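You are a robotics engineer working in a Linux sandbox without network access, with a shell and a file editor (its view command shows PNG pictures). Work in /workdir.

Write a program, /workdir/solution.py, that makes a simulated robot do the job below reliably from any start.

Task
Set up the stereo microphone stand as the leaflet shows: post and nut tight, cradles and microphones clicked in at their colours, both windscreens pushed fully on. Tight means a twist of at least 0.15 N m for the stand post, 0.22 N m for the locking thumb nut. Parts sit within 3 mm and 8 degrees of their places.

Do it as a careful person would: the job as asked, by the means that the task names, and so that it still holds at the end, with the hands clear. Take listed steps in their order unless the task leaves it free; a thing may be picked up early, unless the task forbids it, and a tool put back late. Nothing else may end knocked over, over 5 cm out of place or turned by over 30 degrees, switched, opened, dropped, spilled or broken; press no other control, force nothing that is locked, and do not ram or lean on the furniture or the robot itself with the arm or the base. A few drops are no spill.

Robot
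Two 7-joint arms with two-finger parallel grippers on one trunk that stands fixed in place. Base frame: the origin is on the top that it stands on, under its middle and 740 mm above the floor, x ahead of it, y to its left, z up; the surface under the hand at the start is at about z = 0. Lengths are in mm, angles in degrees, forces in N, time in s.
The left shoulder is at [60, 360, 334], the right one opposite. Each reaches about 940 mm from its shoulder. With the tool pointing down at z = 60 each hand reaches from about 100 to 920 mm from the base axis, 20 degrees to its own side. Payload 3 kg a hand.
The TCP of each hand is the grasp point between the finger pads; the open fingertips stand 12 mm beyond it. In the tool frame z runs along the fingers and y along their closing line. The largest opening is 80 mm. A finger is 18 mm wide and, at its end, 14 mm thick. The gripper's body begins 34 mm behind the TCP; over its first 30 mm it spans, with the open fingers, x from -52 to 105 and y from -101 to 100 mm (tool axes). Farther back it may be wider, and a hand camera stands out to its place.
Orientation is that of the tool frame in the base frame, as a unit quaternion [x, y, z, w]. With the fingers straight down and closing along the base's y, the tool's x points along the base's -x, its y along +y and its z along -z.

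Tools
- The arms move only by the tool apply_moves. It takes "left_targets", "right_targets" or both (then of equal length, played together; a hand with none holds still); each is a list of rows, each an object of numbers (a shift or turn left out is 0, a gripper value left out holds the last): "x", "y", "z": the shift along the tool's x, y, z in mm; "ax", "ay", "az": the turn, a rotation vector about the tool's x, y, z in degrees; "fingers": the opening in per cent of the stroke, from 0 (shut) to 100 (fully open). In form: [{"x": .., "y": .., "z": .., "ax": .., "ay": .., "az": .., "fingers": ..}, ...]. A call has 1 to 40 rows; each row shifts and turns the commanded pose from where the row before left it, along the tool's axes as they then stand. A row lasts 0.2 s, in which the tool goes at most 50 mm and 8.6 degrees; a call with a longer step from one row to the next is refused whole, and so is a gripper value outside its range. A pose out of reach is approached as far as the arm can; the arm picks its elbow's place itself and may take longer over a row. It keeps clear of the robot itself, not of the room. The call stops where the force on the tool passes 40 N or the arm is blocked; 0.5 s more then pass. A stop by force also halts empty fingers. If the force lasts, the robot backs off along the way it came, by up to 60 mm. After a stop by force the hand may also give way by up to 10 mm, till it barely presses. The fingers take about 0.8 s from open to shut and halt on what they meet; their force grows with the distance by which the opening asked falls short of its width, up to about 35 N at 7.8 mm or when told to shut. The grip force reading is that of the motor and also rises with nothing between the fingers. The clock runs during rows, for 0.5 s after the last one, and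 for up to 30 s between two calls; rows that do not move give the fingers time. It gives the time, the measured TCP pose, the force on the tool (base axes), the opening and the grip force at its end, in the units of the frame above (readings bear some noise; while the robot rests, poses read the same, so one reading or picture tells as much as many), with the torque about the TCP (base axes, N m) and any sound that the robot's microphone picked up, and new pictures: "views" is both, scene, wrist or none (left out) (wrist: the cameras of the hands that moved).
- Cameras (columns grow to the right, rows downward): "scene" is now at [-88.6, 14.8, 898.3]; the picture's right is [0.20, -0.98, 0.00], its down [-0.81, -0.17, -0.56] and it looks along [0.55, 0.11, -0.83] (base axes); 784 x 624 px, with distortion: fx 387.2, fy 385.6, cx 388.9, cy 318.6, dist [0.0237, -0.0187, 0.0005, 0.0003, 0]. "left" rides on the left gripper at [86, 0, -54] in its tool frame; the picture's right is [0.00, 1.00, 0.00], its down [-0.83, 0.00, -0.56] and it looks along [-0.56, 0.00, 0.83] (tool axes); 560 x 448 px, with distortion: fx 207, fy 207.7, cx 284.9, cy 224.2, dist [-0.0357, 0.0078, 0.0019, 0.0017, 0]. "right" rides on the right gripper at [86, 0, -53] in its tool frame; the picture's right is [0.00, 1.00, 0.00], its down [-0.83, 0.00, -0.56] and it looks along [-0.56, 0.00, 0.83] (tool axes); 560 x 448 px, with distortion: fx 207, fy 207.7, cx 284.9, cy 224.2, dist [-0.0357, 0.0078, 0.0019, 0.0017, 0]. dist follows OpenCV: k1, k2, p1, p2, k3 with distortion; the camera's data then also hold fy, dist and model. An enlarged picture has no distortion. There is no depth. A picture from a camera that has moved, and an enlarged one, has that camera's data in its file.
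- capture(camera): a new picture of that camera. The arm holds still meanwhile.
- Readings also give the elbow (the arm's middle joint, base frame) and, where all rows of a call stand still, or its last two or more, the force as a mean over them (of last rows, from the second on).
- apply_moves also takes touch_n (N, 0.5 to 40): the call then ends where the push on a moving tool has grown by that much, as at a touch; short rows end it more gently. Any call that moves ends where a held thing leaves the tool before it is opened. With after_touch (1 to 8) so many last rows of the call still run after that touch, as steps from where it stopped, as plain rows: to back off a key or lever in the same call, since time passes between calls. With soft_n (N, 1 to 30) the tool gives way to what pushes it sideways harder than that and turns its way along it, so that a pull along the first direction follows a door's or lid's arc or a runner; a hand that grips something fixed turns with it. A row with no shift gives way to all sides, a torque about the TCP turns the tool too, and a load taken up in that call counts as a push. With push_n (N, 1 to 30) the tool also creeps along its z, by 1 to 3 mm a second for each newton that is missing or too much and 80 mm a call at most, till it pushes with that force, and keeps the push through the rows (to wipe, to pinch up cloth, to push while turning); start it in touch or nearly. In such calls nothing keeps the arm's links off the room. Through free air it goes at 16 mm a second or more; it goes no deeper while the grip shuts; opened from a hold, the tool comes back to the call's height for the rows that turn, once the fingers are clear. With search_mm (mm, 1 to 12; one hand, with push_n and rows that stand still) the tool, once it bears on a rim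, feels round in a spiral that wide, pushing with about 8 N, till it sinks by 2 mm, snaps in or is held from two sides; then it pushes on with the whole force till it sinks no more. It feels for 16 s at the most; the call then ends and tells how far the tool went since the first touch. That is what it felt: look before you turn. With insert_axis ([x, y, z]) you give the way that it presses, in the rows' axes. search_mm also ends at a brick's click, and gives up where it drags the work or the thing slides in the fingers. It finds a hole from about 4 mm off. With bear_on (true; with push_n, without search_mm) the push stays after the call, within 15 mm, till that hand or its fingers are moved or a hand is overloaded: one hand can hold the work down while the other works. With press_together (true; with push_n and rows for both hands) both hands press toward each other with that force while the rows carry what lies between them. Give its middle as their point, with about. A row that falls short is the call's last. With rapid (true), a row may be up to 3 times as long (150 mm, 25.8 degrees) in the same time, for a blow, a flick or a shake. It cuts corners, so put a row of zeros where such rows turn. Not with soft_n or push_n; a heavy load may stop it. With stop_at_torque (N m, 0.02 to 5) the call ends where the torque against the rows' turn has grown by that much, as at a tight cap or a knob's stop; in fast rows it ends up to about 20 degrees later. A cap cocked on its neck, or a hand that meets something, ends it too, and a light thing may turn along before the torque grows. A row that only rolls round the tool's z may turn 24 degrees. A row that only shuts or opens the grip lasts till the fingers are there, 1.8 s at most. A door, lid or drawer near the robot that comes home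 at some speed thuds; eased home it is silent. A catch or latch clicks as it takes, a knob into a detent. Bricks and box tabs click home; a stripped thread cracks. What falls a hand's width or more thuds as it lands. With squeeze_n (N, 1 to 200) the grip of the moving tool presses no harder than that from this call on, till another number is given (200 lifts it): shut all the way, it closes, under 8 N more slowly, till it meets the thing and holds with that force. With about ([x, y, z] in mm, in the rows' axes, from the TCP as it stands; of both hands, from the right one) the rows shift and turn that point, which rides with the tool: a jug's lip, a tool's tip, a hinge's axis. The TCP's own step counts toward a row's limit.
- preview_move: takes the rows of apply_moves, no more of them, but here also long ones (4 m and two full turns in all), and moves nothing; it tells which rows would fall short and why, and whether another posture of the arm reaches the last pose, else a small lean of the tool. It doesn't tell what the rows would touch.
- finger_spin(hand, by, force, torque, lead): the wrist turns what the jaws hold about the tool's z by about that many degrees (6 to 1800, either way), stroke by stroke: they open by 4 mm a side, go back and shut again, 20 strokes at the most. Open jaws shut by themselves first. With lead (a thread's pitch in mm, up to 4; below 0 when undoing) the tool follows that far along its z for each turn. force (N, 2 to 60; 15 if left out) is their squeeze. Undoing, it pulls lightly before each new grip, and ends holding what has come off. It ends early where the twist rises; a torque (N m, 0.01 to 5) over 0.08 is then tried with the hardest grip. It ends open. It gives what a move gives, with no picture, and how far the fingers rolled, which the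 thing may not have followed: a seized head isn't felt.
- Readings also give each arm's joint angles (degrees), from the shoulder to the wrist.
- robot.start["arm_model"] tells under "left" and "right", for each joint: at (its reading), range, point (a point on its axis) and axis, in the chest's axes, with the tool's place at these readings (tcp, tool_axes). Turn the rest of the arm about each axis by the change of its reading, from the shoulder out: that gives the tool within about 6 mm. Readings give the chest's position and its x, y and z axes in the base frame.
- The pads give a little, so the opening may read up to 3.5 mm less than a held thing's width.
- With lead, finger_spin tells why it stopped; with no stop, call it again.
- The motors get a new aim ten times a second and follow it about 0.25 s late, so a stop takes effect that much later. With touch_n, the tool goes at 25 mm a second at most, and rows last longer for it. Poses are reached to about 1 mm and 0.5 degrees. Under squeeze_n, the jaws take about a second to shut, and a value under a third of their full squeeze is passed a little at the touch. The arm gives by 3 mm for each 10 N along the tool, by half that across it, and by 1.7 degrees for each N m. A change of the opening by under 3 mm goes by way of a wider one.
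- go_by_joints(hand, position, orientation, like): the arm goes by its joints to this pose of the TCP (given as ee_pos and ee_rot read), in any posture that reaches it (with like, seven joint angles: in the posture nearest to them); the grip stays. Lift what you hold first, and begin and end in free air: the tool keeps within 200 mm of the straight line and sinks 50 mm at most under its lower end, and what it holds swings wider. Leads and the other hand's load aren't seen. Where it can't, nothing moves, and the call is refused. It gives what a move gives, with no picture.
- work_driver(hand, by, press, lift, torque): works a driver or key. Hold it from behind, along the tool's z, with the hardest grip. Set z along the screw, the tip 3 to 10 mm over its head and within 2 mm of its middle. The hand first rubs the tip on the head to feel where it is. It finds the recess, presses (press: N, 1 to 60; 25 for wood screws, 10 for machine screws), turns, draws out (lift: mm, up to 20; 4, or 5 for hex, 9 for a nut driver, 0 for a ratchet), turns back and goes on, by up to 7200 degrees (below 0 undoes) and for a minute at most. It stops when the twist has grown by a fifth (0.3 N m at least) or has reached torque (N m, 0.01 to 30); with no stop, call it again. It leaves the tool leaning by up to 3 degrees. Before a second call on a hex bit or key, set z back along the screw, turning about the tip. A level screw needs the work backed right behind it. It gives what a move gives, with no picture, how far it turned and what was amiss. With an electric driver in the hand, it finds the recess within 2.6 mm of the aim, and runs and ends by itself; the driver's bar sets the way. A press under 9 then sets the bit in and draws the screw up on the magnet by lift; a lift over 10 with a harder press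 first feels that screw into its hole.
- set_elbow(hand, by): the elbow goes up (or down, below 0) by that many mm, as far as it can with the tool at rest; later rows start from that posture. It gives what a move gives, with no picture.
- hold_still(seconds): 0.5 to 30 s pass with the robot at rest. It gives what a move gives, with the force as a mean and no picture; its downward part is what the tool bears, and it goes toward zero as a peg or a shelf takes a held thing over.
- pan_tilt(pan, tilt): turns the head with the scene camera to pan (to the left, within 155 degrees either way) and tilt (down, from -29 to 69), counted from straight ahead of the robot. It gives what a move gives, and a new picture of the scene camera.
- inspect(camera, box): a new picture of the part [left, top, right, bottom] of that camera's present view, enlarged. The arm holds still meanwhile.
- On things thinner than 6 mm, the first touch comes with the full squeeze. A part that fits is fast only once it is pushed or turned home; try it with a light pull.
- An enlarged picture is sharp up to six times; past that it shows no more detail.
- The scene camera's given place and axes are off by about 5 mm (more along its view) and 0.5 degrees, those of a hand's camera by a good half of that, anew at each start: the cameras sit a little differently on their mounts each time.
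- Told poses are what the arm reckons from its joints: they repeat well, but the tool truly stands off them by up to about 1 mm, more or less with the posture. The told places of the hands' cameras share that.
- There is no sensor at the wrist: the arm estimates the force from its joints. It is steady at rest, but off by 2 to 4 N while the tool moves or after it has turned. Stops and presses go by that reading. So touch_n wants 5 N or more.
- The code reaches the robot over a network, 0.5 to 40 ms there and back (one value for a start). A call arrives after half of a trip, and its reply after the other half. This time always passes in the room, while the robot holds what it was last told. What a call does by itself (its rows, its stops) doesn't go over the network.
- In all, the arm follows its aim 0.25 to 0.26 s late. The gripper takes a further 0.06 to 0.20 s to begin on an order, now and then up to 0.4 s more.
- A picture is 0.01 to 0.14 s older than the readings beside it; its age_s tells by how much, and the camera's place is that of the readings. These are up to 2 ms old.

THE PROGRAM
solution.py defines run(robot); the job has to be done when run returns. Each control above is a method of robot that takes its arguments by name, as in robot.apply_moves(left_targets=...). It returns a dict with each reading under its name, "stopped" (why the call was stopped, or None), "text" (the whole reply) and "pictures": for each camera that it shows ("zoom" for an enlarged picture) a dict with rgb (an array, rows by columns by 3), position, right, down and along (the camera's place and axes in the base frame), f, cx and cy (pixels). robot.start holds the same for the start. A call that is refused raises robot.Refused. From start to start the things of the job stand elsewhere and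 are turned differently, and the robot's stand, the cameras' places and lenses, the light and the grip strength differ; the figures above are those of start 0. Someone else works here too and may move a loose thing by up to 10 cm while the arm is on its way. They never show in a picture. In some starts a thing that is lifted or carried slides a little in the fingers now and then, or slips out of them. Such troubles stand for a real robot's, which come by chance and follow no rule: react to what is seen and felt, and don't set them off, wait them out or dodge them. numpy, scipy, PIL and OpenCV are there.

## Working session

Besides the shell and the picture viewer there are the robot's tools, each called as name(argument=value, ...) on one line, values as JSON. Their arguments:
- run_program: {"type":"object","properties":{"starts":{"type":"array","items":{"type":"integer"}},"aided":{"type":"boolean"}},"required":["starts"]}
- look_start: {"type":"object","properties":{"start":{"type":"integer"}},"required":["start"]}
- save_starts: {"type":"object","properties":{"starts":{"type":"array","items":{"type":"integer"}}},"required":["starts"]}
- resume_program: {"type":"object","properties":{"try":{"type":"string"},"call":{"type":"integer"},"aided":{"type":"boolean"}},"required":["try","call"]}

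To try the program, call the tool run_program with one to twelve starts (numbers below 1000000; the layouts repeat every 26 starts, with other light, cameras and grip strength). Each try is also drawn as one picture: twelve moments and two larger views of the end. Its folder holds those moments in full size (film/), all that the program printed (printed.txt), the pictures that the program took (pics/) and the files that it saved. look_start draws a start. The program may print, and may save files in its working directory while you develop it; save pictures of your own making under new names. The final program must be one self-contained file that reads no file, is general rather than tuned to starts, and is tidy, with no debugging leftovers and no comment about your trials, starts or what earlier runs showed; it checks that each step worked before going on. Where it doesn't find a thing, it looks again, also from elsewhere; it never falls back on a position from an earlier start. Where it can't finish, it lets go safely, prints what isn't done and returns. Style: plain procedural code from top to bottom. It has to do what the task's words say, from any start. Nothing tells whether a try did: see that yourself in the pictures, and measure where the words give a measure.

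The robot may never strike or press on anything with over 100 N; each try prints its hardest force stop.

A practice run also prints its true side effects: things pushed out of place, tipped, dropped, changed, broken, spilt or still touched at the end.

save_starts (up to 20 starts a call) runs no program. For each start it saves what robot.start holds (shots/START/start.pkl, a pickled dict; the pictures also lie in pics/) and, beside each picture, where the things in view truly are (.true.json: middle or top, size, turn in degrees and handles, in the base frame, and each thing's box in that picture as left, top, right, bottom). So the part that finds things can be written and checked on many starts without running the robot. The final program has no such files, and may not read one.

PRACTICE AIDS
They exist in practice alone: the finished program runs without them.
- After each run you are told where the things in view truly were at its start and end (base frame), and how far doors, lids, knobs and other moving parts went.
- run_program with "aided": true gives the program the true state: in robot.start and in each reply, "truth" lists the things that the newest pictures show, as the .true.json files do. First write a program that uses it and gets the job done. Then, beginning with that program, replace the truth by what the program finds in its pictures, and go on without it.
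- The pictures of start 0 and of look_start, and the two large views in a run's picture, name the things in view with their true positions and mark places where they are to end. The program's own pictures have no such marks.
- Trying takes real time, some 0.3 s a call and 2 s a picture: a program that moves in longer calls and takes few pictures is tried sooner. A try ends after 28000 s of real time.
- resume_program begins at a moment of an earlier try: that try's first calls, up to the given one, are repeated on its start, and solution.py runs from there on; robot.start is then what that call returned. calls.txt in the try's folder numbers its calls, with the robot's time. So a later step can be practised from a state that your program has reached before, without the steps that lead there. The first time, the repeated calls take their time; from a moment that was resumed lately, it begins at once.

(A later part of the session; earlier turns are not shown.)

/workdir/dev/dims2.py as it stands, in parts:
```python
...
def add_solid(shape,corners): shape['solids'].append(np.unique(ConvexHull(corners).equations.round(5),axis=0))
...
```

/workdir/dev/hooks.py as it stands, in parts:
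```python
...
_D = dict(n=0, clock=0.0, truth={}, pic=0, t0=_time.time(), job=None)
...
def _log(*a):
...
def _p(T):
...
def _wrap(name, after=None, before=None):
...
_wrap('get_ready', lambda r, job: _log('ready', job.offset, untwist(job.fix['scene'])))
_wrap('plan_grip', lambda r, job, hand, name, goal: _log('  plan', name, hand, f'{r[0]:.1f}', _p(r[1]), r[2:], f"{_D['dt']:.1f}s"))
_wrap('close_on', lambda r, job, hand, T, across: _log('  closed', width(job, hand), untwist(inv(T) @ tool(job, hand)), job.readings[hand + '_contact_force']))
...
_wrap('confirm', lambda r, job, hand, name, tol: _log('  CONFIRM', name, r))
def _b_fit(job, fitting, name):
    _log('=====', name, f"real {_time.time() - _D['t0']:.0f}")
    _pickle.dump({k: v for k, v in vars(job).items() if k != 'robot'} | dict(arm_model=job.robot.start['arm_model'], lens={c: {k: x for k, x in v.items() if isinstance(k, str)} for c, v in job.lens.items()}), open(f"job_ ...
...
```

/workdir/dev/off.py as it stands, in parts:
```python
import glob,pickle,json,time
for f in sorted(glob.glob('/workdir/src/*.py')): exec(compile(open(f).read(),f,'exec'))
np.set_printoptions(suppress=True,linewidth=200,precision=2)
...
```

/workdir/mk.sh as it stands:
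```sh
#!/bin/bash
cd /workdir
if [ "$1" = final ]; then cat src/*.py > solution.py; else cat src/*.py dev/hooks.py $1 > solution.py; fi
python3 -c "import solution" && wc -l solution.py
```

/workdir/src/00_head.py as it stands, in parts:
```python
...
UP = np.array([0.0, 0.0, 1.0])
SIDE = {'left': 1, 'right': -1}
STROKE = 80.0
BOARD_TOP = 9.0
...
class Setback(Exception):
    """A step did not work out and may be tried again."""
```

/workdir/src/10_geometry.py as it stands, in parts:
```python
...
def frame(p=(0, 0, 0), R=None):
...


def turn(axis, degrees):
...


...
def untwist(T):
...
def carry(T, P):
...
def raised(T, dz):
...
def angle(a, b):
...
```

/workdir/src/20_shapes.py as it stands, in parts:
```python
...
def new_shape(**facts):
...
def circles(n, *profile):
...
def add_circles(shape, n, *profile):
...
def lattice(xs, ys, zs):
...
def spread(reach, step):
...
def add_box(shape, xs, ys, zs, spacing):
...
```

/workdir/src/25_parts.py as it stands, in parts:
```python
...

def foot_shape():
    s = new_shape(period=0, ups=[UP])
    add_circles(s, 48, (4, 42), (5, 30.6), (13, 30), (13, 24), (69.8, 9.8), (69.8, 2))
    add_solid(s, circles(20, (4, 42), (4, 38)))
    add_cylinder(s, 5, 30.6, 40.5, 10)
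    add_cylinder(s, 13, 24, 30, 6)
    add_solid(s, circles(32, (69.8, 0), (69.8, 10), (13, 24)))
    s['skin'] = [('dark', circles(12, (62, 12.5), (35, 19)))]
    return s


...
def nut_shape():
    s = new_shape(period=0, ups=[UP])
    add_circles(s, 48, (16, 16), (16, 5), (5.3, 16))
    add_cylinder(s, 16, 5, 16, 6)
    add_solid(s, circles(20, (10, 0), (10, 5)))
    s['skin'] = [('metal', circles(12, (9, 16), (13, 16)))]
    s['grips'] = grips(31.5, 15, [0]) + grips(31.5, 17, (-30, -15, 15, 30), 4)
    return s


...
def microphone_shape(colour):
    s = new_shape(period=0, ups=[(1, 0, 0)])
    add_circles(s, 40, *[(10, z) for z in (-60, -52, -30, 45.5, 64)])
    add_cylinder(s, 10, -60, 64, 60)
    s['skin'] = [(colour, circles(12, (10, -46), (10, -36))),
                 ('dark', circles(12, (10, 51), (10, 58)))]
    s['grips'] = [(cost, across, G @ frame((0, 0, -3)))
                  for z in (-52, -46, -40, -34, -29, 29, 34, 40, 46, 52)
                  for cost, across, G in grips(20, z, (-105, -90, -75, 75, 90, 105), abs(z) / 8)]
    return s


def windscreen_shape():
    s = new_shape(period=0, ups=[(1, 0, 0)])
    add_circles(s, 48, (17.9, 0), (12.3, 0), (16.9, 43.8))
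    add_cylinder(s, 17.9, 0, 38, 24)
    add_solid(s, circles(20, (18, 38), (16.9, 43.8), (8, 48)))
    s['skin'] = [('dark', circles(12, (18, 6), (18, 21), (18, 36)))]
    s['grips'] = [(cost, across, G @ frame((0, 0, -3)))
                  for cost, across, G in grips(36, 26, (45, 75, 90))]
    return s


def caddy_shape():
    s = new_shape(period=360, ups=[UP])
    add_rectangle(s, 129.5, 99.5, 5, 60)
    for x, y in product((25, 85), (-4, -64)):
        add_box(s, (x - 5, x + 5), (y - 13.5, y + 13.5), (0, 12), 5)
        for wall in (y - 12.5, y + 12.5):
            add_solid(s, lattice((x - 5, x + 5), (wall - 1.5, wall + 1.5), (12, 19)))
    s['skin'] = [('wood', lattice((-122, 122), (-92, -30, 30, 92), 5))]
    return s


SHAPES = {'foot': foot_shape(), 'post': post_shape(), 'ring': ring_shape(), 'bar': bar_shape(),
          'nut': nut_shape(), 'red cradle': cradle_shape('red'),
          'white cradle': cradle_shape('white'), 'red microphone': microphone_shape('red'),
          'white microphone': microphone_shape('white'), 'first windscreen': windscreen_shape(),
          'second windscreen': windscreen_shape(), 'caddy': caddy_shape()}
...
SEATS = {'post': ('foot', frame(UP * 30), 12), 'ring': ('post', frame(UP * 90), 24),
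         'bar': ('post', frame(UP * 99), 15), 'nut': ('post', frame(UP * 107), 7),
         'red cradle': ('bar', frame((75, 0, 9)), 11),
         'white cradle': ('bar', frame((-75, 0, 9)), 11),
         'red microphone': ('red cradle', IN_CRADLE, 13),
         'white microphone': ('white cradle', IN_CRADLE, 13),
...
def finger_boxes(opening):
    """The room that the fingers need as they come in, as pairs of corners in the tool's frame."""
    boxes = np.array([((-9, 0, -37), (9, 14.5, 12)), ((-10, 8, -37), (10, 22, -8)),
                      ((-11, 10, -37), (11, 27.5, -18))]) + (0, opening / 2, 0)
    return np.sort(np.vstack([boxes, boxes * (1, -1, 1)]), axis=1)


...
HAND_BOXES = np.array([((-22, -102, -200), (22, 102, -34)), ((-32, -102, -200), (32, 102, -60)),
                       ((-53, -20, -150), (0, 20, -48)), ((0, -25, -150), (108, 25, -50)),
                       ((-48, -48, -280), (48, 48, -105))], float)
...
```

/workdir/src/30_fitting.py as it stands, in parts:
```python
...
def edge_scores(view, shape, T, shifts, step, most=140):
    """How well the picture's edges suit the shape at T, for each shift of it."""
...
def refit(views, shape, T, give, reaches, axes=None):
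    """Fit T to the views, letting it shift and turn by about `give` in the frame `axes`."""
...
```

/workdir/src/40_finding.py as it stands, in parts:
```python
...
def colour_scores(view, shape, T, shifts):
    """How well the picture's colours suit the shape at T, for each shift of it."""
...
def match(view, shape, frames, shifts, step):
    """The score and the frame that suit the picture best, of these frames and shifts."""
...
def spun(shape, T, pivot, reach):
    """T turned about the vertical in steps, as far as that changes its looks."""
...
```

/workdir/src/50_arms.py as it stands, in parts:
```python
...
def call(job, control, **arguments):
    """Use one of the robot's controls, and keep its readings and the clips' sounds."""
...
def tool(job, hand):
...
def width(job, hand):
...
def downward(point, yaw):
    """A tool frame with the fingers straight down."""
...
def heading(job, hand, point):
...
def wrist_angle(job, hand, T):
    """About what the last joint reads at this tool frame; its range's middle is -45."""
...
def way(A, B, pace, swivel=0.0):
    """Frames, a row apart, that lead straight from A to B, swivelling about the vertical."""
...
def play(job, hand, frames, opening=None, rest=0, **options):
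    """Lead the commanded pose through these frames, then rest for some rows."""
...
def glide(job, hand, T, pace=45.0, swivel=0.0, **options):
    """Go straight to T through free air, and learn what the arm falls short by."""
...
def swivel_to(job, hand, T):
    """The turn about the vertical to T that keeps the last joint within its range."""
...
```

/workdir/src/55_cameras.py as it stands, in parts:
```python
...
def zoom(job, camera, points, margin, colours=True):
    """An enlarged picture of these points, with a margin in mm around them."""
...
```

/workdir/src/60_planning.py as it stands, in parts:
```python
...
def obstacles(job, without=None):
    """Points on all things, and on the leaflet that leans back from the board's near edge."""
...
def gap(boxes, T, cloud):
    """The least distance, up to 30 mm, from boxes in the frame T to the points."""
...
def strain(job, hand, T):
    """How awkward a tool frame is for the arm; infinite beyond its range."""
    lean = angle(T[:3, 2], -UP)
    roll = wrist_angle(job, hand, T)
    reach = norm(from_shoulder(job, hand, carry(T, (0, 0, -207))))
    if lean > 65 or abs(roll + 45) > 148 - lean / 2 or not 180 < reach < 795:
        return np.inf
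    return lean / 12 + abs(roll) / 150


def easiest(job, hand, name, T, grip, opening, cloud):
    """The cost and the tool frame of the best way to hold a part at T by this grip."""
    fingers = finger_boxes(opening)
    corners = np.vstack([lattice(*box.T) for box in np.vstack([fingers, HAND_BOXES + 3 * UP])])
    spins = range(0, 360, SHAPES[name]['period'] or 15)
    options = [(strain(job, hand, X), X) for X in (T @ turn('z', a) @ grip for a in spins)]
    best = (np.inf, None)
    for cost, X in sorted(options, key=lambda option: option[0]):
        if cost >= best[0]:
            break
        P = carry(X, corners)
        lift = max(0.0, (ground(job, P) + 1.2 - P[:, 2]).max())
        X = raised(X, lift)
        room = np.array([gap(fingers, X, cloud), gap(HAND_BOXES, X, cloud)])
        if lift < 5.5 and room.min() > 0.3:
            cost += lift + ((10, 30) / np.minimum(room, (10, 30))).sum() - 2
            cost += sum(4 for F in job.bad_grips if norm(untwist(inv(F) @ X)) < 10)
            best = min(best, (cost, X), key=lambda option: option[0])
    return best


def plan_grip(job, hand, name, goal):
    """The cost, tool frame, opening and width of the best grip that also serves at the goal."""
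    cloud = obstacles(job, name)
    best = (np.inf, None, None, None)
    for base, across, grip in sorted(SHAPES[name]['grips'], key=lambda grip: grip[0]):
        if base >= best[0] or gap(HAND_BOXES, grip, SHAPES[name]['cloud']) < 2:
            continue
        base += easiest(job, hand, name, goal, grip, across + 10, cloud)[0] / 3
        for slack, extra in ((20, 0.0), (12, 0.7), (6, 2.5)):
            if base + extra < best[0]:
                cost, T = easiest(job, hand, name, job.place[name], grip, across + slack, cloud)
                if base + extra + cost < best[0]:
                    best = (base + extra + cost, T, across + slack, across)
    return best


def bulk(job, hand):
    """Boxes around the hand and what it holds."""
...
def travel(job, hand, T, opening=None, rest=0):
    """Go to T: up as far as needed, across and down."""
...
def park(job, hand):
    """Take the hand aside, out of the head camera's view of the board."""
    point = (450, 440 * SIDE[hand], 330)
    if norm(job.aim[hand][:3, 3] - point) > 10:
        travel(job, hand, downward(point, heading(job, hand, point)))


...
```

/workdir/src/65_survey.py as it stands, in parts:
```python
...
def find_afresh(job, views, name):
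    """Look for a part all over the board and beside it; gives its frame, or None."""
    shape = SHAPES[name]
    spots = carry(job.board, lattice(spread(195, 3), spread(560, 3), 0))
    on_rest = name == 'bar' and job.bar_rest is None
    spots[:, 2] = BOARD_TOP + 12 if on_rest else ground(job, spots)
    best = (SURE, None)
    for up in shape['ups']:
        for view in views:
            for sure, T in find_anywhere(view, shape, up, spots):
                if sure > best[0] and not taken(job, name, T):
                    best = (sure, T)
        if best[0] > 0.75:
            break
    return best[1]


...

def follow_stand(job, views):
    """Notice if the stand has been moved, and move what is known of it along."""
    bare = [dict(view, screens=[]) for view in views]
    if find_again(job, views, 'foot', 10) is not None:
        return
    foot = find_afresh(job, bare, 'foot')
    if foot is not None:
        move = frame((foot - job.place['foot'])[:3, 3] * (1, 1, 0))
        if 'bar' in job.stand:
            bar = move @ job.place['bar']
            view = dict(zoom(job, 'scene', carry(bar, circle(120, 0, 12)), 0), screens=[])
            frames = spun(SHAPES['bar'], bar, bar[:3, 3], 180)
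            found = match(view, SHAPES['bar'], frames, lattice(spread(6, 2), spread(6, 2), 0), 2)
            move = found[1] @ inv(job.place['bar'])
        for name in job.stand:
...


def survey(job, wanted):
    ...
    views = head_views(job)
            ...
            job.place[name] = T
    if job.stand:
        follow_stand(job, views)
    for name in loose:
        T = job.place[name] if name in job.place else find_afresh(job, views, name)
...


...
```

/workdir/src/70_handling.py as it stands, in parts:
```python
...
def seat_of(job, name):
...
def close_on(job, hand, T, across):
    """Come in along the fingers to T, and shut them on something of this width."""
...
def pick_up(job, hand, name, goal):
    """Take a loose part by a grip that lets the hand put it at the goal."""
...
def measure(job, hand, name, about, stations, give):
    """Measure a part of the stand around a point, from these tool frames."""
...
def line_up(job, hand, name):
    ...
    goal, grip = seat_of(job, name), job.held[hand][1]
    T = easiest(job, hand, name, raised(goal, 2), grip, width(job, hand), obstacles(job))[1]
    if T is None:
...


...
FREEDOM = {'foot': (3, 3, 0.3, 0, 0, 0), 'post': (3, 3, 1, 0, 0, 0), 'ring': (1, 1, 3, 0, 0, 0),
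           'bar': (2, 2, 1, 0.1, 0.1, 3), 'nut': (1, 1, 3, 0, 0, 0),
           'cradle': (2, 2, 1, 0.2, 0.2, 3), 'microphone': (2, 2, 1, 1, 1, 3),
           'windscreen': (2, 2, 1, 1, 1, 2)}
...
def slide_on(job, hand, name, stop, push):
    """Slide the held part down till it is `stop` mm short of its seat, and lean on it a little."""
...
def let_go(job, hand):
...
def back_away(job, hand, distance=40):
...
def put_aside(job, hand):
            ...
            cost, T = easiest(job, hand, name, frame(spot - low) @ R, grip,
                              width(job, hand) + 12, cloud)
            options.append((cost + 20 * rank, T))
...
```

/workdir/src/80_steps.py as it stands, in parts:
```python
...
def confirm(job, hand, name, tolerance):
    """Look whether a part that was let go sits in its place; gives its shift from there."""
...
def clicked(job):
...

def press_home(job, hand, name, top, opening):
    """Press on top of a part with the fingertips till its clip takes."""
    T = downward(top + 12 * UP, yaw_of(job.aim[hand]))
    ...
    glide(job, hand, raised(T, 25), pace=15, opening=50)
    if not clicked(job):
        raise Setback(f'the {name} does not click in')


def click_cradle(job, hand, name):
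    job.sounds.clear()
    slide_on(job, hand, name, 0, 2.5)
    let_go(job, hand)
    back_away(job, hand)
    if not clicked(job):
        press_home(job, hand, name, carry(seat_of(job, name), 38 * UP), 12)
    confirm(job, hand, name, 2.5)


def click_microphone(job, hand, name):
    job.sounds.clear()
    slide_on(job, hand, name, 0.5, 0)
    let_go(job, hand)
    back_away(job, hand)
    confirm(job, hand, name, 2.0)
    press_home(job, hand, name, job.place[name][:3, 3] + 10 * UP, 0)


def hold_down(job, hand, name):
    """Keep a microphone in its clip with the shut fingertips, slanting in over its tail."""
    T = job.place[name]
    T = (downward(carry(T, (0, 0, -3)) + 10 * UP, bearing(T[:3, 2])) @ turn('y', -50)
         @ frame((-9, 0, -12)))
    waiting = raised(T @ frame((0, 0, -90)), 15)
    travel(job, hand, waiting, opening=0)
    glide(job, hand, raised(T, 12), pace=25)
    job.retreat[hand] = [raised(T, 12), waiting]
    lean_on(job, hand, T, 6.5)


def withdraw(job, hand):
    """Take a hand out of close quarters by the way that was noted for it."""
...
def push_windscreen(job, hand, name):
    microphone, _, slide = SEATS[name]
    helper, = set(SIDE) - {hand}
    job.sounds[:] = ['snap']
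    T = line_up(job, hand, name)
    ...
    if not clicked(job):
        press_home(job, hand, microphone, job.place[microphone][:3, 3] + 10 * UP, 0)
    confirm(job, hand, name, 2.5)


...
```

View /workdir/m0.png

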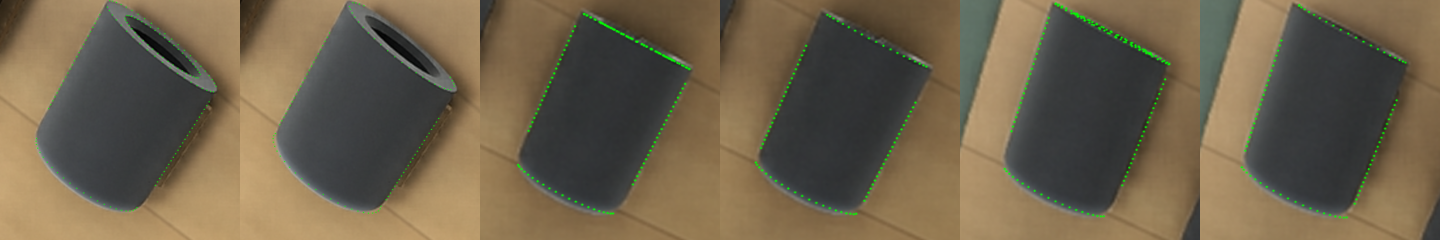

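```bash
cd /workdir && git init -q . 2>/dev/null; printf 'runs\nshots\nstart0\n*.png\n__pycache__\n' > .gitignore; git add -A >/dev/null 2>&1; git -c user.name=a -c user.email=a@b commit -qm first; cat > ed.py <<'EOF'
import glob
def sub(old,new):
    hits=[f for f in glob.glob('/workdir/src/*.py')+['/workdir/dev/hooks.py'] if old in open(f).read()]
    assert len(hits)==1 and open(hits[0]).read().count(old)==1,(hits,old[:80])
    s=open(hits[0]).read(); open(hits[0],'w').write(s.replace(old,new))
def fn(name,new):
    import re
    for f in glob.glob('/workdir/src/*.py'):
        s=open(f).read(); m=re.search(r'^def '+name+r'\(.*?(?=\n\n\n|\n*\Z)',s,re.S|re.M)
        if m:
            open(f,'w').write(s[:m.start()]+new.strip('\n')+s[m.end():] if new else s[:m.start()]+s[m.end()+3:]); return
    raise Exception(name)
EOF
python3 - <<'EOF'
from ed import *
# shapes
sub('''def foot_shape():''','''def add_telltale(shape, waist, r):
    """Mark the circle on its lower end that tells a part from itself turned over at its waist."""
    shape['over'] = frame(2 * waist * UP) @ turn('x', 180)
    shape['telltale'] = new_shape()
    add_circles(shape['telltale'], 48, (r, 0))


def foot_shape():''')
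sub('''    s['skin'] = [('dark', circles(12, (18, 6), (18, 21), (18, 36)))]
    s['grips'] = [(cost, across, G @ frame((0, 0, -3)))''','''    add_telltale(s, 22, 12.3)
    s['skin'] = [('dark', circles(12, (18, 6), (18, 21), (18, 36)))]
    s['grips'] = [(cost, across, G @ frame((0, 0, -5)))''')
sub('''    add_solid(s, circles(20, (10, 0), (10, 5)))
''','''    add_solid(s, circles(20, (10, 0), (10, 5)))
    add_telltale(s, 10.5, 10)
''')
sub('''        add_box(s, (x - 5, x + 5), (y - 13.5, y + 13.5), (0, 12), 5)
        for wall in (y - 12.5, y + 12.5):
            add_solid(s, lattice((x - 5, x + 5), (wall - 1.5, wall + 1.5), (12, 19)))
''','''        add_box(s, (x - 5, x + 5), (y - 13.5, y + 13.5), (5, 12), 5)
        for wall in (y - 12.5, y + 12.5):
            add_solid(s, lattice((x - 5, x + 5), (wall - 1.5, wall + 1.5), (12, 19)))
    add_solid(s, circles(12, (5, 5), (5, 17)) + (-90, 60, 0))
''')
sub('''    boxes = np.array([((-9, 0, -37), (9, 14.5, 12)), ((-10, 8, -37), (10, 22, -8)),
                      ((-11, 10, -37), (11, 27.5, -18))]) + (0, opening / 2, 0)''','''    boxes = np.array([((-9, 0, -37), (9, 14.5, 12)), ((-9.5, 8, -37), (9.5, 20, -8)),
                      ((-10, 9, -37), (10, 22.5, -13)),
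                      ((-11, 10, -37), (11, 27.5, -18))]) + (0, opening / 2, 0)''')
sub('''                  for z in (-52, -46, -40, -34, -29, 29, 34, 40, 46, 52)
''','''                  for z in (-52, -47, -40, -34, -29, -14, 0, 14, 29, 34, 40, 47, 52)
''')
fn('polish','''
def telltale_score(views, shape, T):
    """How plainly the shape's telltale is there (up to 0.5) or is missing (down to -0.5)."""
    views = [view for view in views if angle(view['C'][:3, 3] - T[:3, 3], T[:3, 2]) > 105]
    return refit(views, shape['telltale'], T, (1, 1, 1), (1.5, 1, 0.7), T)[1] - 0.5 if views else 0


def polish(views, shape, T):
    """Fit a loose part closely; gives how sure the fit is, from 0 to 1, and the frame."""
    afar = norm(views[0]['C'][:3, 3] - T[:3, 3]) > 600
    give = (5, 5, 0.2, 0.3, 0.3, 5) if afar else (5, 5, 4, 3, 3, 5)
    T, met = refit(views, shape, T, give, (3, 2, 1.5, 1, 0.7))
    if 'over' in shape:
        over, over_met = refit(views, shape, T @ shape['over'], give, (3, 2, 1.5, 1, 0.7))
        if telltale_score(views, shape, over) > telltale_score(views, shape, T):
            T, met = over, over_met
    colours = max(colour_scores(view, shape, T, np.zeros((1, 3)))[0] for view in views)
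    return met * min(1.0, 2 * colours), T
''')
sub("T, (1, 1, 1), (1.5, 1, 0.7), T)[1] - 0.5 if views else 0","T, (1, 1, 1, 0, 0, 0), (1.5, 1, 0.7), T)[1] - 0.5")
sub("""> 105]
""","""> 105]
    if not views:
        return 0.0
""")
# planning
sub("return lean / 12 + abs(roll) / 150","return lean / 12 + abs(roll) / 200 + ((roll + 45) / 125) ** 6")
sub('''        room = np.array([gap(fingers, X, cloud), gap(HAND_BOXES, X, cloud)])''','''        room = np.array([gap(fingers, X, cloud), gap(HAND_BOXES, X, cloud)])''')
sub('''def easiest(job, hand, name, T, grip, opening, cloud):''','''def easiest(job, hand, name, T, grip, openings, cloud):''')
sub('''    fingers = finger_boxes(opening)
''','''    fingers = np.vstack([finger_boxes(opening) for opening in openings])
''')
fn('plan_grip','''
def plan_grip(job, hand, name, goal):
    """The cost, tool frame, opening and width of the best grip, if it can be one for the goal."""
    cloud = obstacles(job, name)
    best = (np.inf, None, None, None)
    for base, across, grip in sorted(SHAPES[name]['grips'], key=lambda grip: grip[0]):
        if base >= best[0] or gap(HAND_BOXES, grip, SHAPES[name]['cloud']) < 2:
            continue
        base += min(60, easiest(job, hand, name, goal, grip, (across, across + 10), cloud)[0] / 3)
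        for slack, extra in ((20, 0.0), (14, 0.5), (9, 1.5), (5, 4.0)):
            if base + extra < best[0]:
                openings = (across, across + slack)
                cost, T = easiest(job, hand, name, job.place[name], grip, openings, cloud)
                if base + extra + cost < best[0]:
                    best = (base + extra + cost, T, across + slack, across)
    return best
''')
fn('park','''
def aside(job, hand):
    """The hand's resting place, out of the head camera's view of the board."""
    point = (450, 440 * SIDE[hand], 330)
    return downward(point, heading(job, hand, point))


def park(job, hand):
    """Take the hand aside, and bring its elbow upright if that has wandered."""
    T = aside(job, hand)
    if norm(untwist(inv(T) @ job.aim[hand])) > 10:
        travel(job, hand, T)
    if abs(job.readings[hand + '_joint angles'][2]) > 12:
        call(job, 'go_by_joints', hand=hand, position=job.readings[hand + '_ee_pos'],
             orientation=job.readings[hand + '_ee_rot'], like=[-10, -25, 0, 145, 0, 60, 0])
        job.aim[hand] = tool(job, hand)
''')
sub('''        point = (450, 440 * SIDE[hand], 330)
        T = downward(point, heading(job, hand, point))
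        glide''','''        T = aside(job, hand)
        glide''')
sub("grip, width(job, hand), obstacles(job))[1]","grip, [width(job, hand)], obstacles(job))[1]")
sub("""                              width(job, hand) + 12, cloud)""","""                              [width(job, hand) + 12], cloud)""")
# survey
sub("lattice(spread(195, 3), spread(560, 3), 0))","lattice(np.arange(-195, 160, 3), spread(560, 3), 0))")
fn('follow_stand','''
def follow_stand(job):
    """Notice if the stand has been moved, and move what is known of it along."""
    foot = job.place['foot']
    view = zoom(job, 'scene', carry(foot, circles(12, (190, 0), (190, 130))), 0)
    shifts = lattice(spread(110, 3), spread(110, 3), 0)
    scores = np.sqrt(colour_scores(view, SHAPES['foot'], foot, shifts)) * sum(
        edge_scores(view, SHAPES[name], job.place[name], shifts, 3) for name in job.stand[:2])
    if scores.max() > 1.2 * scores[norm(shifts, axis=1) < 7].max():
        move = frame(shifts[scores.argmax()])
        if 'bar' in job.stand:
            bar = move @ job.place['bar']
            _, bar = match(dict(view, screens=[]), SHAPES['bar'],
                           spun(SHAPES['bar'], bar, bar[:3, 3], 180),
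                           lattice(spread(6, 2), spread(6, 2), 0), 2)
            move = bar @ inv(job.place['bar'])
        for name in job.stand:
            job.place[name] = move @ job.place[name]
''')
sub("""    if job.stand:
        follow_stand(job, views)
""","""    if job.stand:
        follow_stand(job)
""")
# steps
sub('''    """Press on top of a part with the fingertips till its clip takes."""''','''    """Press on top of a part with the fingertips; tells whether its clip took."""''')
sub('''    if not clicked(job):
        raise Setback(f'the {name} does not click in')


def click_cradle''','''    return clicked(job)


def click_cradle''')
fn('click_cradle','''
def click_cradle(job, hand, name):
    job.sounds.clear()
    slide_on(job, hand, name, 0, 2.5)
    let_go(job, hand)
    back_away(job, hand)
    if not clicked(job) and not press_home(job, hand, carry(seat_of(job, name), 38 * UP), 12):
        raise Setback(f'the {name} does not click in')
    confirm(job, hand, name, 2.5)


def turn_round(job, hand, name):
    """Draw a cradle off its peg and click it on again the other way round."""
    _, across, grip = SHAPES[name]['grips'][-1]
    T = min((job.place[name] @ turn('z', a) @ grip for a in (0, 180)),
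            key=lambda T: wrist_angle(job, hand, T))
    grip = inv(job.place[name]) @ T
    stations = [T @ frame((0, y, -50)) for y in (-25, 25)]
    travel(job, hand, stations[0], opening=across + 20)
    measure(job, hand, name, T[:3, 3], stations, FREEDOM['cradle'])
    T = job.place[name] @ grip
    glide(job, hand, raised(T, 40))
    close_on(job, hand, T, across)
    job.stand.remove(name)
    job.held[hand] = (name, inv(job.place.pop(name)) @ tool(job, hand))
    play(job, hand, way(job.aim[hand], raised(T, 14), 1.0))
    glide(job, hand, raised(T, 35), pace=15)
    T = raised(T, 35) @ turn('z', 180)
    glide(job, hand, T, swivel=swivel_to(job, hand, T))
    click_cradle(job, hand, name)
    job.stand.append(name)
''')
fn('click_microphone','''
def click_microphone(job, hand, name):
    """A cradle's clip takes the microphone one way round only, though its ends look alike."""
    for _ in range(3):
        job.sounds.clear()
        slide_on(job, hand, name, 0.5, 0)
        let_go(job, hand)
        back_away(job, hand)
        confirm(job, hand, name, 2.0)
        if press_home(job, hand, job.place[name][:3, 3] + 10 * UP, 0):
            return
        pick_up(job, hand, name, seat_of(job, name))
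        park(job, hand)
        turn_round(job, OTHER[hand], SEATS[name][0])
        park(job, OTHER[hand])
    raise Setback(f'the {name} does not click in')
''')
sub("def press_home(job, hand, name, top, opening):","def press_home(job, hand, top, opening):")
sub("    helper, = set(SIDE) - {hand}\n","    helper = OTHER[hand]\n")
sub("press_home(job, hand, microphone, job.place","press_home(job, hand, job.place")
sub("STROKE = 80.0","OTHER = {'left': 'right', 'right': 'left'}\nSTROKE = 80.0")
# hooks
sub("def _b_fit(job, fitting, name):\n","""def _yaws(job, camera='scene'):
    if 'truth' in job.robot.start:
        r = call(job, 'capture', camera=camera)
        _log('  TRUE', ' '.join(f"{t['name'].split()[-1][:4]}{np.array(t['centre']).astype(int).tolist()}/{t['yaw']:.0f}/{t['tilt']}".replace(' ', '') for t in r.get('truth', []) if t['centre'][2] > 80 and 'leaf' not in t['name'] or 'foot' in t['name']))
_wrap('spin', lambda r, job, hand, by, torque: _yaws(job, hand) if r or by < 100 else 0)
_wrap('head_views', lambda r, job: _yaws(job))
_wrap('follow_stand', lambda r, job: _log('  STAND MOVED', _p(job.place['foot'])) if norm(_D['s'] - job.place['foot']) > 0 else 0, lambda job: job.place['foot'])
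def _b_fit(job, fitting, name):
""")
EOF
python3 dev/tplan.py; ./mk.sh
```

```text
0 4 fwin:r c5 lean0 sl9 gap4/21 z26
1 1 fwin:r c5 lean0 sl9 gap4/21 z26
2 2 fwin:r c5 lean0 sl9 gap4/21 z26
3 2 bbar:l c5 lean0 sl20 gap10/8 z14; fwin:r c5 lean0 sl9 gap4/21 z26
4 2 fwin:r c5 lean0 sl9 gap4/21 z26
5 2 fwin:r c6 lean0 sl9 gap4/21 z26
6 2 fwin:r c6 lean0 sl9 gap4/21 z26
7 3 bbar:l c5 lean0 sl20 gap30/8 z14; wmic:r c9 lean0 sl14 gap3/30 z47; fwin:r c5 lean0 sl9 gap4/21 z26
8 1 fwin:r c5 lean0 sl9 gap4/21 z26
9 2 bbar:l c6 lean0 sl20 gap9/7 z14; fwin:r c5 lean0 sl9 gap4/21 z26
10 2 wmic:r c8 lean0 sl14 gap5/30 z52; fwin:r c5 lean0 sl9 gap4/21 z26
11 2 rcra:l c4 lean30 sl20 gap30/24 z28; fwin:r c6 lean0 sl9 gap4/21 z26
12 2 bbar:l c6 lean0 sl20 gap30/7 z14; fwin:r c5 lean0 sl9 gap4/21 z26
13 2 rmic:r c9 lean0 sl9 gap30/28 z-29; wmic:r c11 lean15 sl20 gap11/29 z33; fwin:r c5 lean0 sl9 gap4/21 z26
14 2 wmic:r c7 lean0 sl20 gap6/25 z40; fwin:r c5 lean0 sl9 gap4/21 z26
15 4 wmic:r c6 lean0 sl20 gap5/28 z40; fwin:r c5 lean0 sl9 gap4/21 z26
16 2 fwin:r c5 lean0 sl9 gap4/21 z26
17 2 bbar:l c5 lean0 sl20 gap30/8 z14; fwin:r c5 lean0 sl9 gap4/21 z26
18 3 fwin:r c5 lean0 sl9 gap4/21 z26
19 2 fwin:r c5 lean0 sl9 gap4/21 z26
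20 3 bbar:l c6 lean0 sl20 gap5/9 z14; fwin:r c5 lean0 sl9 gap4/21 z26
21 2 fwin:r c5 lean0 sl9 gap4/21 z26
22 2 fwin:r c5 lean0 sl9 gap4/21 z26
23 2 fwin:r c5 lean0 sl9 gap4/21 z26
24 3 fwin:r c5 lean0 sl9 gap4/21 z26
25 2 fwin:r c6 lean0 sl9 gap4/21 z26
1712 solution.pybash: git: command not found
```

resume_program(try="023_start0", call=281, aided=true)

```text
start 0: the program ran to its end; ended at 1163 s after 429 calls; force stops 0; side effects: none; picture: runs/026_start0/film.png
truly, at the start (base frame, mm): microphone stand foot middle [527.0, 70.0, 30.0], turned -155.0 degrees; damping ring middle [387.0, -8.0, 14.0], turned -93.0 degrees; stereo bar middle [398.0, 300.0, 31.0], turned 90.0 degrees; foam windscreen middle [414.0, -217.0, 32.0], turned 90.0 degrees; foam windscreen middle [414.0, -157.0, 32.0], turned 90.0 degrees; stand post middle [393.0, -90.0, 71.0], turned 90.0 degrees; locking thumb nut middle [588.0, 387.0, 17.0], turned 102.0 degrees; microphone cradle middle [486.0, 442.0, 28.0], turned -60.0 degrees; white banded microphone middle [527.0, -137.0, 24.0], turned -145.0 degrees; microphone cradle middle [490.0, 374.0, 28.0], turned -38.0 degrees; red banded microphone middle [540.0, -214.0, 31.0], turned 90.0 degrees; microphone caddy middle [483.0, -150.0, 19.0], turned 90.0 degrees; bar rest middle [398.0, 300.0, 15.0], turned 90.0 degrees; microphone project board middle [503.0, 70.0, 5.0], turned 90.0 degrees; green patch plug middle [371.0, -371.0, 7.0], turned 71.0 degrees; green patch plug middle [371.0, -419.0, 7.0], turned -71.0 degrees
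truly, at the end (base frame, mm): microphone stand foot middle [529.0, 76.0, 30.0], turned -158.0 degrees; damping ring middle [529.0, 76.0, 134.0], turned 154.0 degrees; stereo bar middle [528.0, 77.0, 148.0], turned -8.0 degrees; foam windscreen middle [444.0, 20.0, 179.0], turned -8.0 degrees; foam windscreen middle [594.0, 10.0, 179.0], turned -9.0 degrees; stand post middle [529.0, 76.0, 96.0], turned 87.0 degrees; locking thumb nut middle [529.0, 76.0, 154.0], turned 43.0 degrees; microphone cradle middle [454.0, 88.0, 166.0], turned -9.0 degrees; white banded microphone middle [454.0, 86.0, 180.0], turned -8.0 degrees; microphone cradle middle [603.0, 66.0, 166.0], turned -9.0 degrees; red banded microphone middle [602.0, 64.0, 180.0], turned -9.0 degrees; green patch plug middle [371.0, -419.0, 7.0], turned -71.0 degrees; green patch plug middle [371.0, -371.0, 7.0], turned 71.0 degrees; bar rest middle [398.0, 300.0, 15.0], turned 90.0 degrees; green synthesiser lead middle [262.0, -395.0, 3.0]; microphone caddy middle [483.0, -150.0, 19.0], turned 90.0 degrees
The red microphone is on.
The white microphone is on.
The first windscreen is on.
The second windscreen is on.
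The stand is set up.
calls 710 clock 1162.7 real 1082 cpu 22
```

```bash
cd /workdir; rm -f .gitignore; mkdir -p bak; cp -r src bak/src_026; grep -v "  plan\|  near" runs/026_start0/log.txt | sed 's/ring\[[^ ]*//; s/  */ /g' | cut -c1-250
```

```text
[281 0s] ===== red microphone real 1
[287 612s] TRUE foot[526,70,30]/-155/0 bar[525,70,148]/-4/0 post[526,70,96]/90/0 nut[526,70,154]/46/0 crad[451,76,166]/176/0 crad[600,65,166]/176/0
[296 629s] closed 18.9 [-0.03 0.48 -0.29 -0.12 -0.01 0.31] [0.2, 0.5, 0.8]
[303 637s] close red cradle 2 0.91 [600.1 64.2 146.4] z[ 0. -0. 1.] xb-4.8 d [ 0. 0.3 -0.9 -0.1 -0.1 0.1] 0.1s
[304 637s] close red microphone 1 0.77 [569.5 66.6 216.3] z[-0.09 -1. -0. ] xb-35.6 d [-0.2 0.8 0.7 -0. -0.3 0.5] 0.1s
[315 649s] feed 15 0.5 -> 1.1 [596.1 12.1 182.8] z[-0. -0. -1.] xb-94.6 [-0.2, 1.4, -0.2]
[321 654s] close red microphone 2 0.84 [600.6 63.7 178.4] z[-0.08 -1. 0. ] xb81.5 d [ 0.5 -0.5 -0.4 -0.2 0. 0. ] 0.1s
[321 654s] CONFIRM red microphone [-0.45 -0.5 0.44]
[338 676s] lean 6 [ 0.17 0.17 -0.85] [0.9, 3.2, 8.1]
[355 698s] lean 11 [ 0.77 0.57 -0.95] [-0.9, 0.5, 11.9]
[365 712s] closed 18.9 [ 0.02 -0.28 0.22 -0.05 -0.06 -0.28] [0.5, -0.3, 0.7]
[372 724s] close red cradle 2 0.72 [600.2 64. 147.2] z[ 0. -0. 1.] xb-4.6 d [ 0. -0.2 0.8 0. 0. 0.2] 0.1s
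[378 732s] closed 31.6 [ 0.14 -0.02 -0.13 -0.08 -0.19 -0.08] [-1.2, 3.8, -0.5]
[379 735s] ! apply_moves ['heard: pop']
[386 744s] close bar 2 0.76 [525.5 70.2 138. ] z[ 0. -0. 1.] xb-4.8 d [ 0.2 1. 0. -0. 0. -0.1] 0.1s
[387 744s] close red cradle 1 0.88 [602.4 92.8 182.1] z[-0. 0. 1.] xb175.7 d [-0.3 0.1 0. 0.1 0.1 -0.1] 0.1s
[397 755s] ! apply_moves ['heard: snap']
[397 755s] feed 13 -2.5 -> -0.2 [599.7 63.8 170.2] z[ 0.01 0. -1. ] xb175.1 [-2.5, 0.3, 3.8]
[404 762s] close red cradle 2 0.81 [599.9 64. 147.2] z[0. 0. 1.] xb-5.3 d [-0.3 0.1 0.2 -0.1 0.1 -0.4] 0.1s
[404 762s] CONFIRM red cradle [-0.31 0.1 0.15]
[411 773s] close red cradle 2 0.86 [600.1 64.4 146.3] z[0. 0. 1.] xb-5.3 d [ 0.1 0.3 -0.9 0. -0.1 -0. ] 0.1s
[412 773s] close red microphone 1 0.81 [570. 67.8 215.7] z[-0.09 -1. -0. ] xb-35.0 d [-0.3 0.4 0.6 -0. -0.1 -0. ] 0.2s
[420 782s] ! apply_moves ['heard: snap']
[420 782s] feed 15 0.5 -> 0.0 [597.6 30.1 182.1] z[-0. -0. -1.] xb-95.1 [0.9, -0.7, -1.4]
[426 787s] close red microphone 2 0.86 [600.1 64.5 179. ] z[-0.09 -1. 0. ] xb34.0 d [ 0. 0.1 0.2 0. -0. -0.2] 0.1s
[426 787s] CONFIRM red microphone [ 0.24 -0.03 -0.06]
[437 802s] lean 6 [ 0.55 0.39 -0.64] [-0.3, -2.5, 6.2]
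[439 804s] >>> The red microphone is on.
[439 804s] ===== white microphone real 397
[444 808s] TRUE foot[526,70,30]/-155/0 bar[526,70,148]/-4/0 post[526,70,96]/90/0 nut[526,70,154]/46/0 crad[451,76,166]/176/0 crad[600,65,166]/-5/0 micr[600,63,180]/-5/11
[453 825s] closed 19.1 [-0.39 0.11 -0.64 -0.1 -0.05 0.05] [2.2, 0.2, 2.7]
[460 834s] close white cradle 2 0.60 [450.5 76.3 146. ] z[ 0. -0. 1.] xb-4.8 d [ 0. 1. -0.9 -0. 0. -0.2] 0.1s
[461 834s] close white microphone 1 0.85 [420.5 77. 216.4] z[-0.09 -1. -0. ] xb-48.3 d [ 0.3 0.4 0.5 -0. -0.1 0.3] 0.2s
[468 842s] feed 15 0.5 -> 1.2 [448.1 43. 183.8] z[-0. 0. -1.] xb-94.6 [-0.9, -2.2, 0.1]
[474 848s] close white microphone 2 0.84 [450.4 75.7 178.5] z[-0.08 -1. 0.01] xb77.5 d [-0.1 -0.5 -0. -0.4 0. 0.4] 0.1s
[474 848s] CONFIRM white microphone [-0.04 0.11 0.52]
[490 868s] lean 6 [ 0.39 0.25 -1.04] [-0.2, -3.0, 8.8]
[505 887s] lean 11 [ 0.19 0.75 -1.24] [-0.8, -2.2, 11.4]
[519 906s] closed 18.8 [ 0.24 0.12 0.04 -0. 0.1 -0.04] [0.4, -1.8, -0.5]
[526 919s] close white cradle 2 0.58 [450.1 75.7 146.4] z[ 0. -0. 1.] xb-5.1 d [-0.4 -0.5 0.4 -0. 0.1 -0.3] 0.1s
[531 925s] closed 31.5 [-0.11 0.02 -0.42 0.45 -0.13 0.09] [2.0, 0.8, -0.8]
[532 929s] ! apply_moves ['heard: pop']
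[539 938s] close bar 2 0.73 [525.5 69.3 138.1] z[0. 0. 1.] xb-5.0 d [ 0.1 -0.7 0.1 -0. -0. -0.2] 0.1s
[540 938s] close white cradle 1 0.90 [453. 106.5 182.6] z[0. 0. 1.] xb175.8 d [ 0.5 0.1 -0.8 0.1 0.2 -0.4] 0.1s
[548 947s] ! apply_moves ['heard: snap']
[548 947s] feed 13 -2.5 -> -0.1 [451.4 75.7 169.7] z[ 0.01 -0.01 -1. ] xb174.4 [-4.5, 0.0, 7.2]
[555 953s] close white cradle 2 0.75 [450.2 75. 147.2] z[0. 0. 1.] xb-4.8 d [-0.5 -0.9 0.1 -0.1 0.1 0.2] 0.1s
[555 953s] CONFIRM white cradle [-0.47 -0.92 0.06]
[562 963s] close white cradle 2 0.73 [450. 75.4 146.1] z[0. 0. 1.] xb-4.7 d [-0.2 0.5 -1.2 0. -0. 0.1] 0.1s
[563 963s] close white microphone 1 0.96 [419.8 78.1 215.9] z[-0.09 -1. -0.01] xb-86.2 d [-1.3 0.6 0.6 -0. -0.5 0.5] 0.2s
[573 974s] feed 15 0.5 -> 0.9 [453.2 107.8 182.1] z[-0. -0.01 -1. ] xb-94.1 [-1.7, 0.6, -0.9]
[579 979s] close white microphone 2 0.82 [450. 74.9 178.4] z[-0.08 -1. 0.01] xb76.6 d [-0.1 -0.6 -0.1 -0.4 0. 0.2] 0.1s
[579 979s] CONFIRM white microphone [-0.11 0.04 0.57]
[590 993s] ! apply_moves ['heard: snap']
[590 993s] lean 6 [ 0.09 1.04 -0.19] [-1.2, 0.3, 5.9]
[592 995s] >>> The white microphone is on.
[592 995s] ===== first windscreen real 736
[597 998s] TRUE foot[526,70,30]/-155/0 bar[525,70,148]/-4/0 post[526,70,96]/91/0 nut[526,70,154]/47/0 crad[451,75,166]/-4/0 micr[450,73,180]/-4/11 crad[600,65,166]/-4/0 micr[600,63,180]/-4/11
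[606 1013s] closed 34.8 [ 0.12 -0.28 0. -0.34 0.14 -0.13] [1.0, 0.5, -0.3]
[613 1021s] close red microphone 2 0.85 [600.2 65.6 178.9] z[-0.08 -1. 0. ] xb61.7 d [ 0.5 1.1 -0.1 -0.1 0. 0.7] 0.1s
[614 1021s] close first windscreen 1 0.76 [569.2 59.7 235.6] z[-0.1 -0.99 0.01] xb63.0 d [ 0.3 0.3 0.1 -0. 0.2 0.1] 0.1s
[627 1042s] lean 6.5 [0.28 0.3 0.71] [-2.6, 2.5, 10.4]
[628 1042s] close first windscreen 1 0.80 [593.5 -10.1 179.1] z[-0.09 -1. 0.01] xb93.1 d [ 0.5 0.1 0.1 -0. 0.8 0.1] 0.1s
[637 1060s] pushed [ 0.56 -0.02 0.22] [0.1, -2.9, 0.3]
[648 1076s] close first windscreen 2 0.63 [598.2 33.9 178.6] z[-0.07 -1. -0. ] xb-45.6 d [ 0.9 0.2 -0.5 0.2 -0. 0.6] 0.1s
[648 1076s] CONFIRM first windscreen [-0.4 -0.64 -0.28]
[648 1076s] >>> The first windscreen is on.
[648 1076s] ===== second windscreen real 901
[653 1079s] TRUE foot[526,70,30]/-155/0 bar[526,70,148]/-3/0 wind[597,10,179]/-4/90 post[526,70,96]/91/0 nut[526,70,154]/47/0 crad[451,75,166]/-4/0 micr[451,73,180]/-3/11 crad[600,66,166]/-4/0 micr[600,64,180]/-4/11
[664 1095s] closed 34.8 [ 0.15 -0.39 0.14 0.12 -0.3 -0.34] [0.0, 0.8, -1.9]
[671 1103s] close white microphone 2 0.83 [450.7 75.5 178.1] z[-0.07 -1. 0.01] xb74.1 d [ 1.1 0.5 -0.4 0.1 -0. 0.7] 0.1s
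[672 1103s] close second windscreen 1 0.83 [419.6 68.8 234.6] z[-0.07 -1. 0.02] xb84.3 d [ 0.4 0.1 -0.2 -0. 0.7 -0. ] 0.1s
[677 1113s] ! apply_moves ['the left upper arm leant on something, up to 5 N']
[681 1118s] lean 6.5 [ 0.32 -0.3 1.56] [-0.6, 1.8, 9.5]
[682 1118s] close second windscreen 1 0.78 [445.5 -0.3 178.6] z[-0.06 -1. 0.01] xb90.3 d [ 0.1 0.1 -0.2 -0. -0.1 -0.1] 0.1s
[698 1144s] pushed [-2.34 0.15 -0.12] [-5.7, -7.9, 2.7]
[709 1159s] close second windscreen 2 0.65 [446.8 43.1 179.2] z[-0.14 -0.99 -0.01] xb-86.2 d [-3.6 -0.2 0.7 0.8 -0. -4.5] 0.1s
[709 1159s] CONFIRM second windscreen [0.97 1.72 0.53]
[709 1159s] >>> The second windscreen is on.
[710 1163s] >>> The stand is set up.
```

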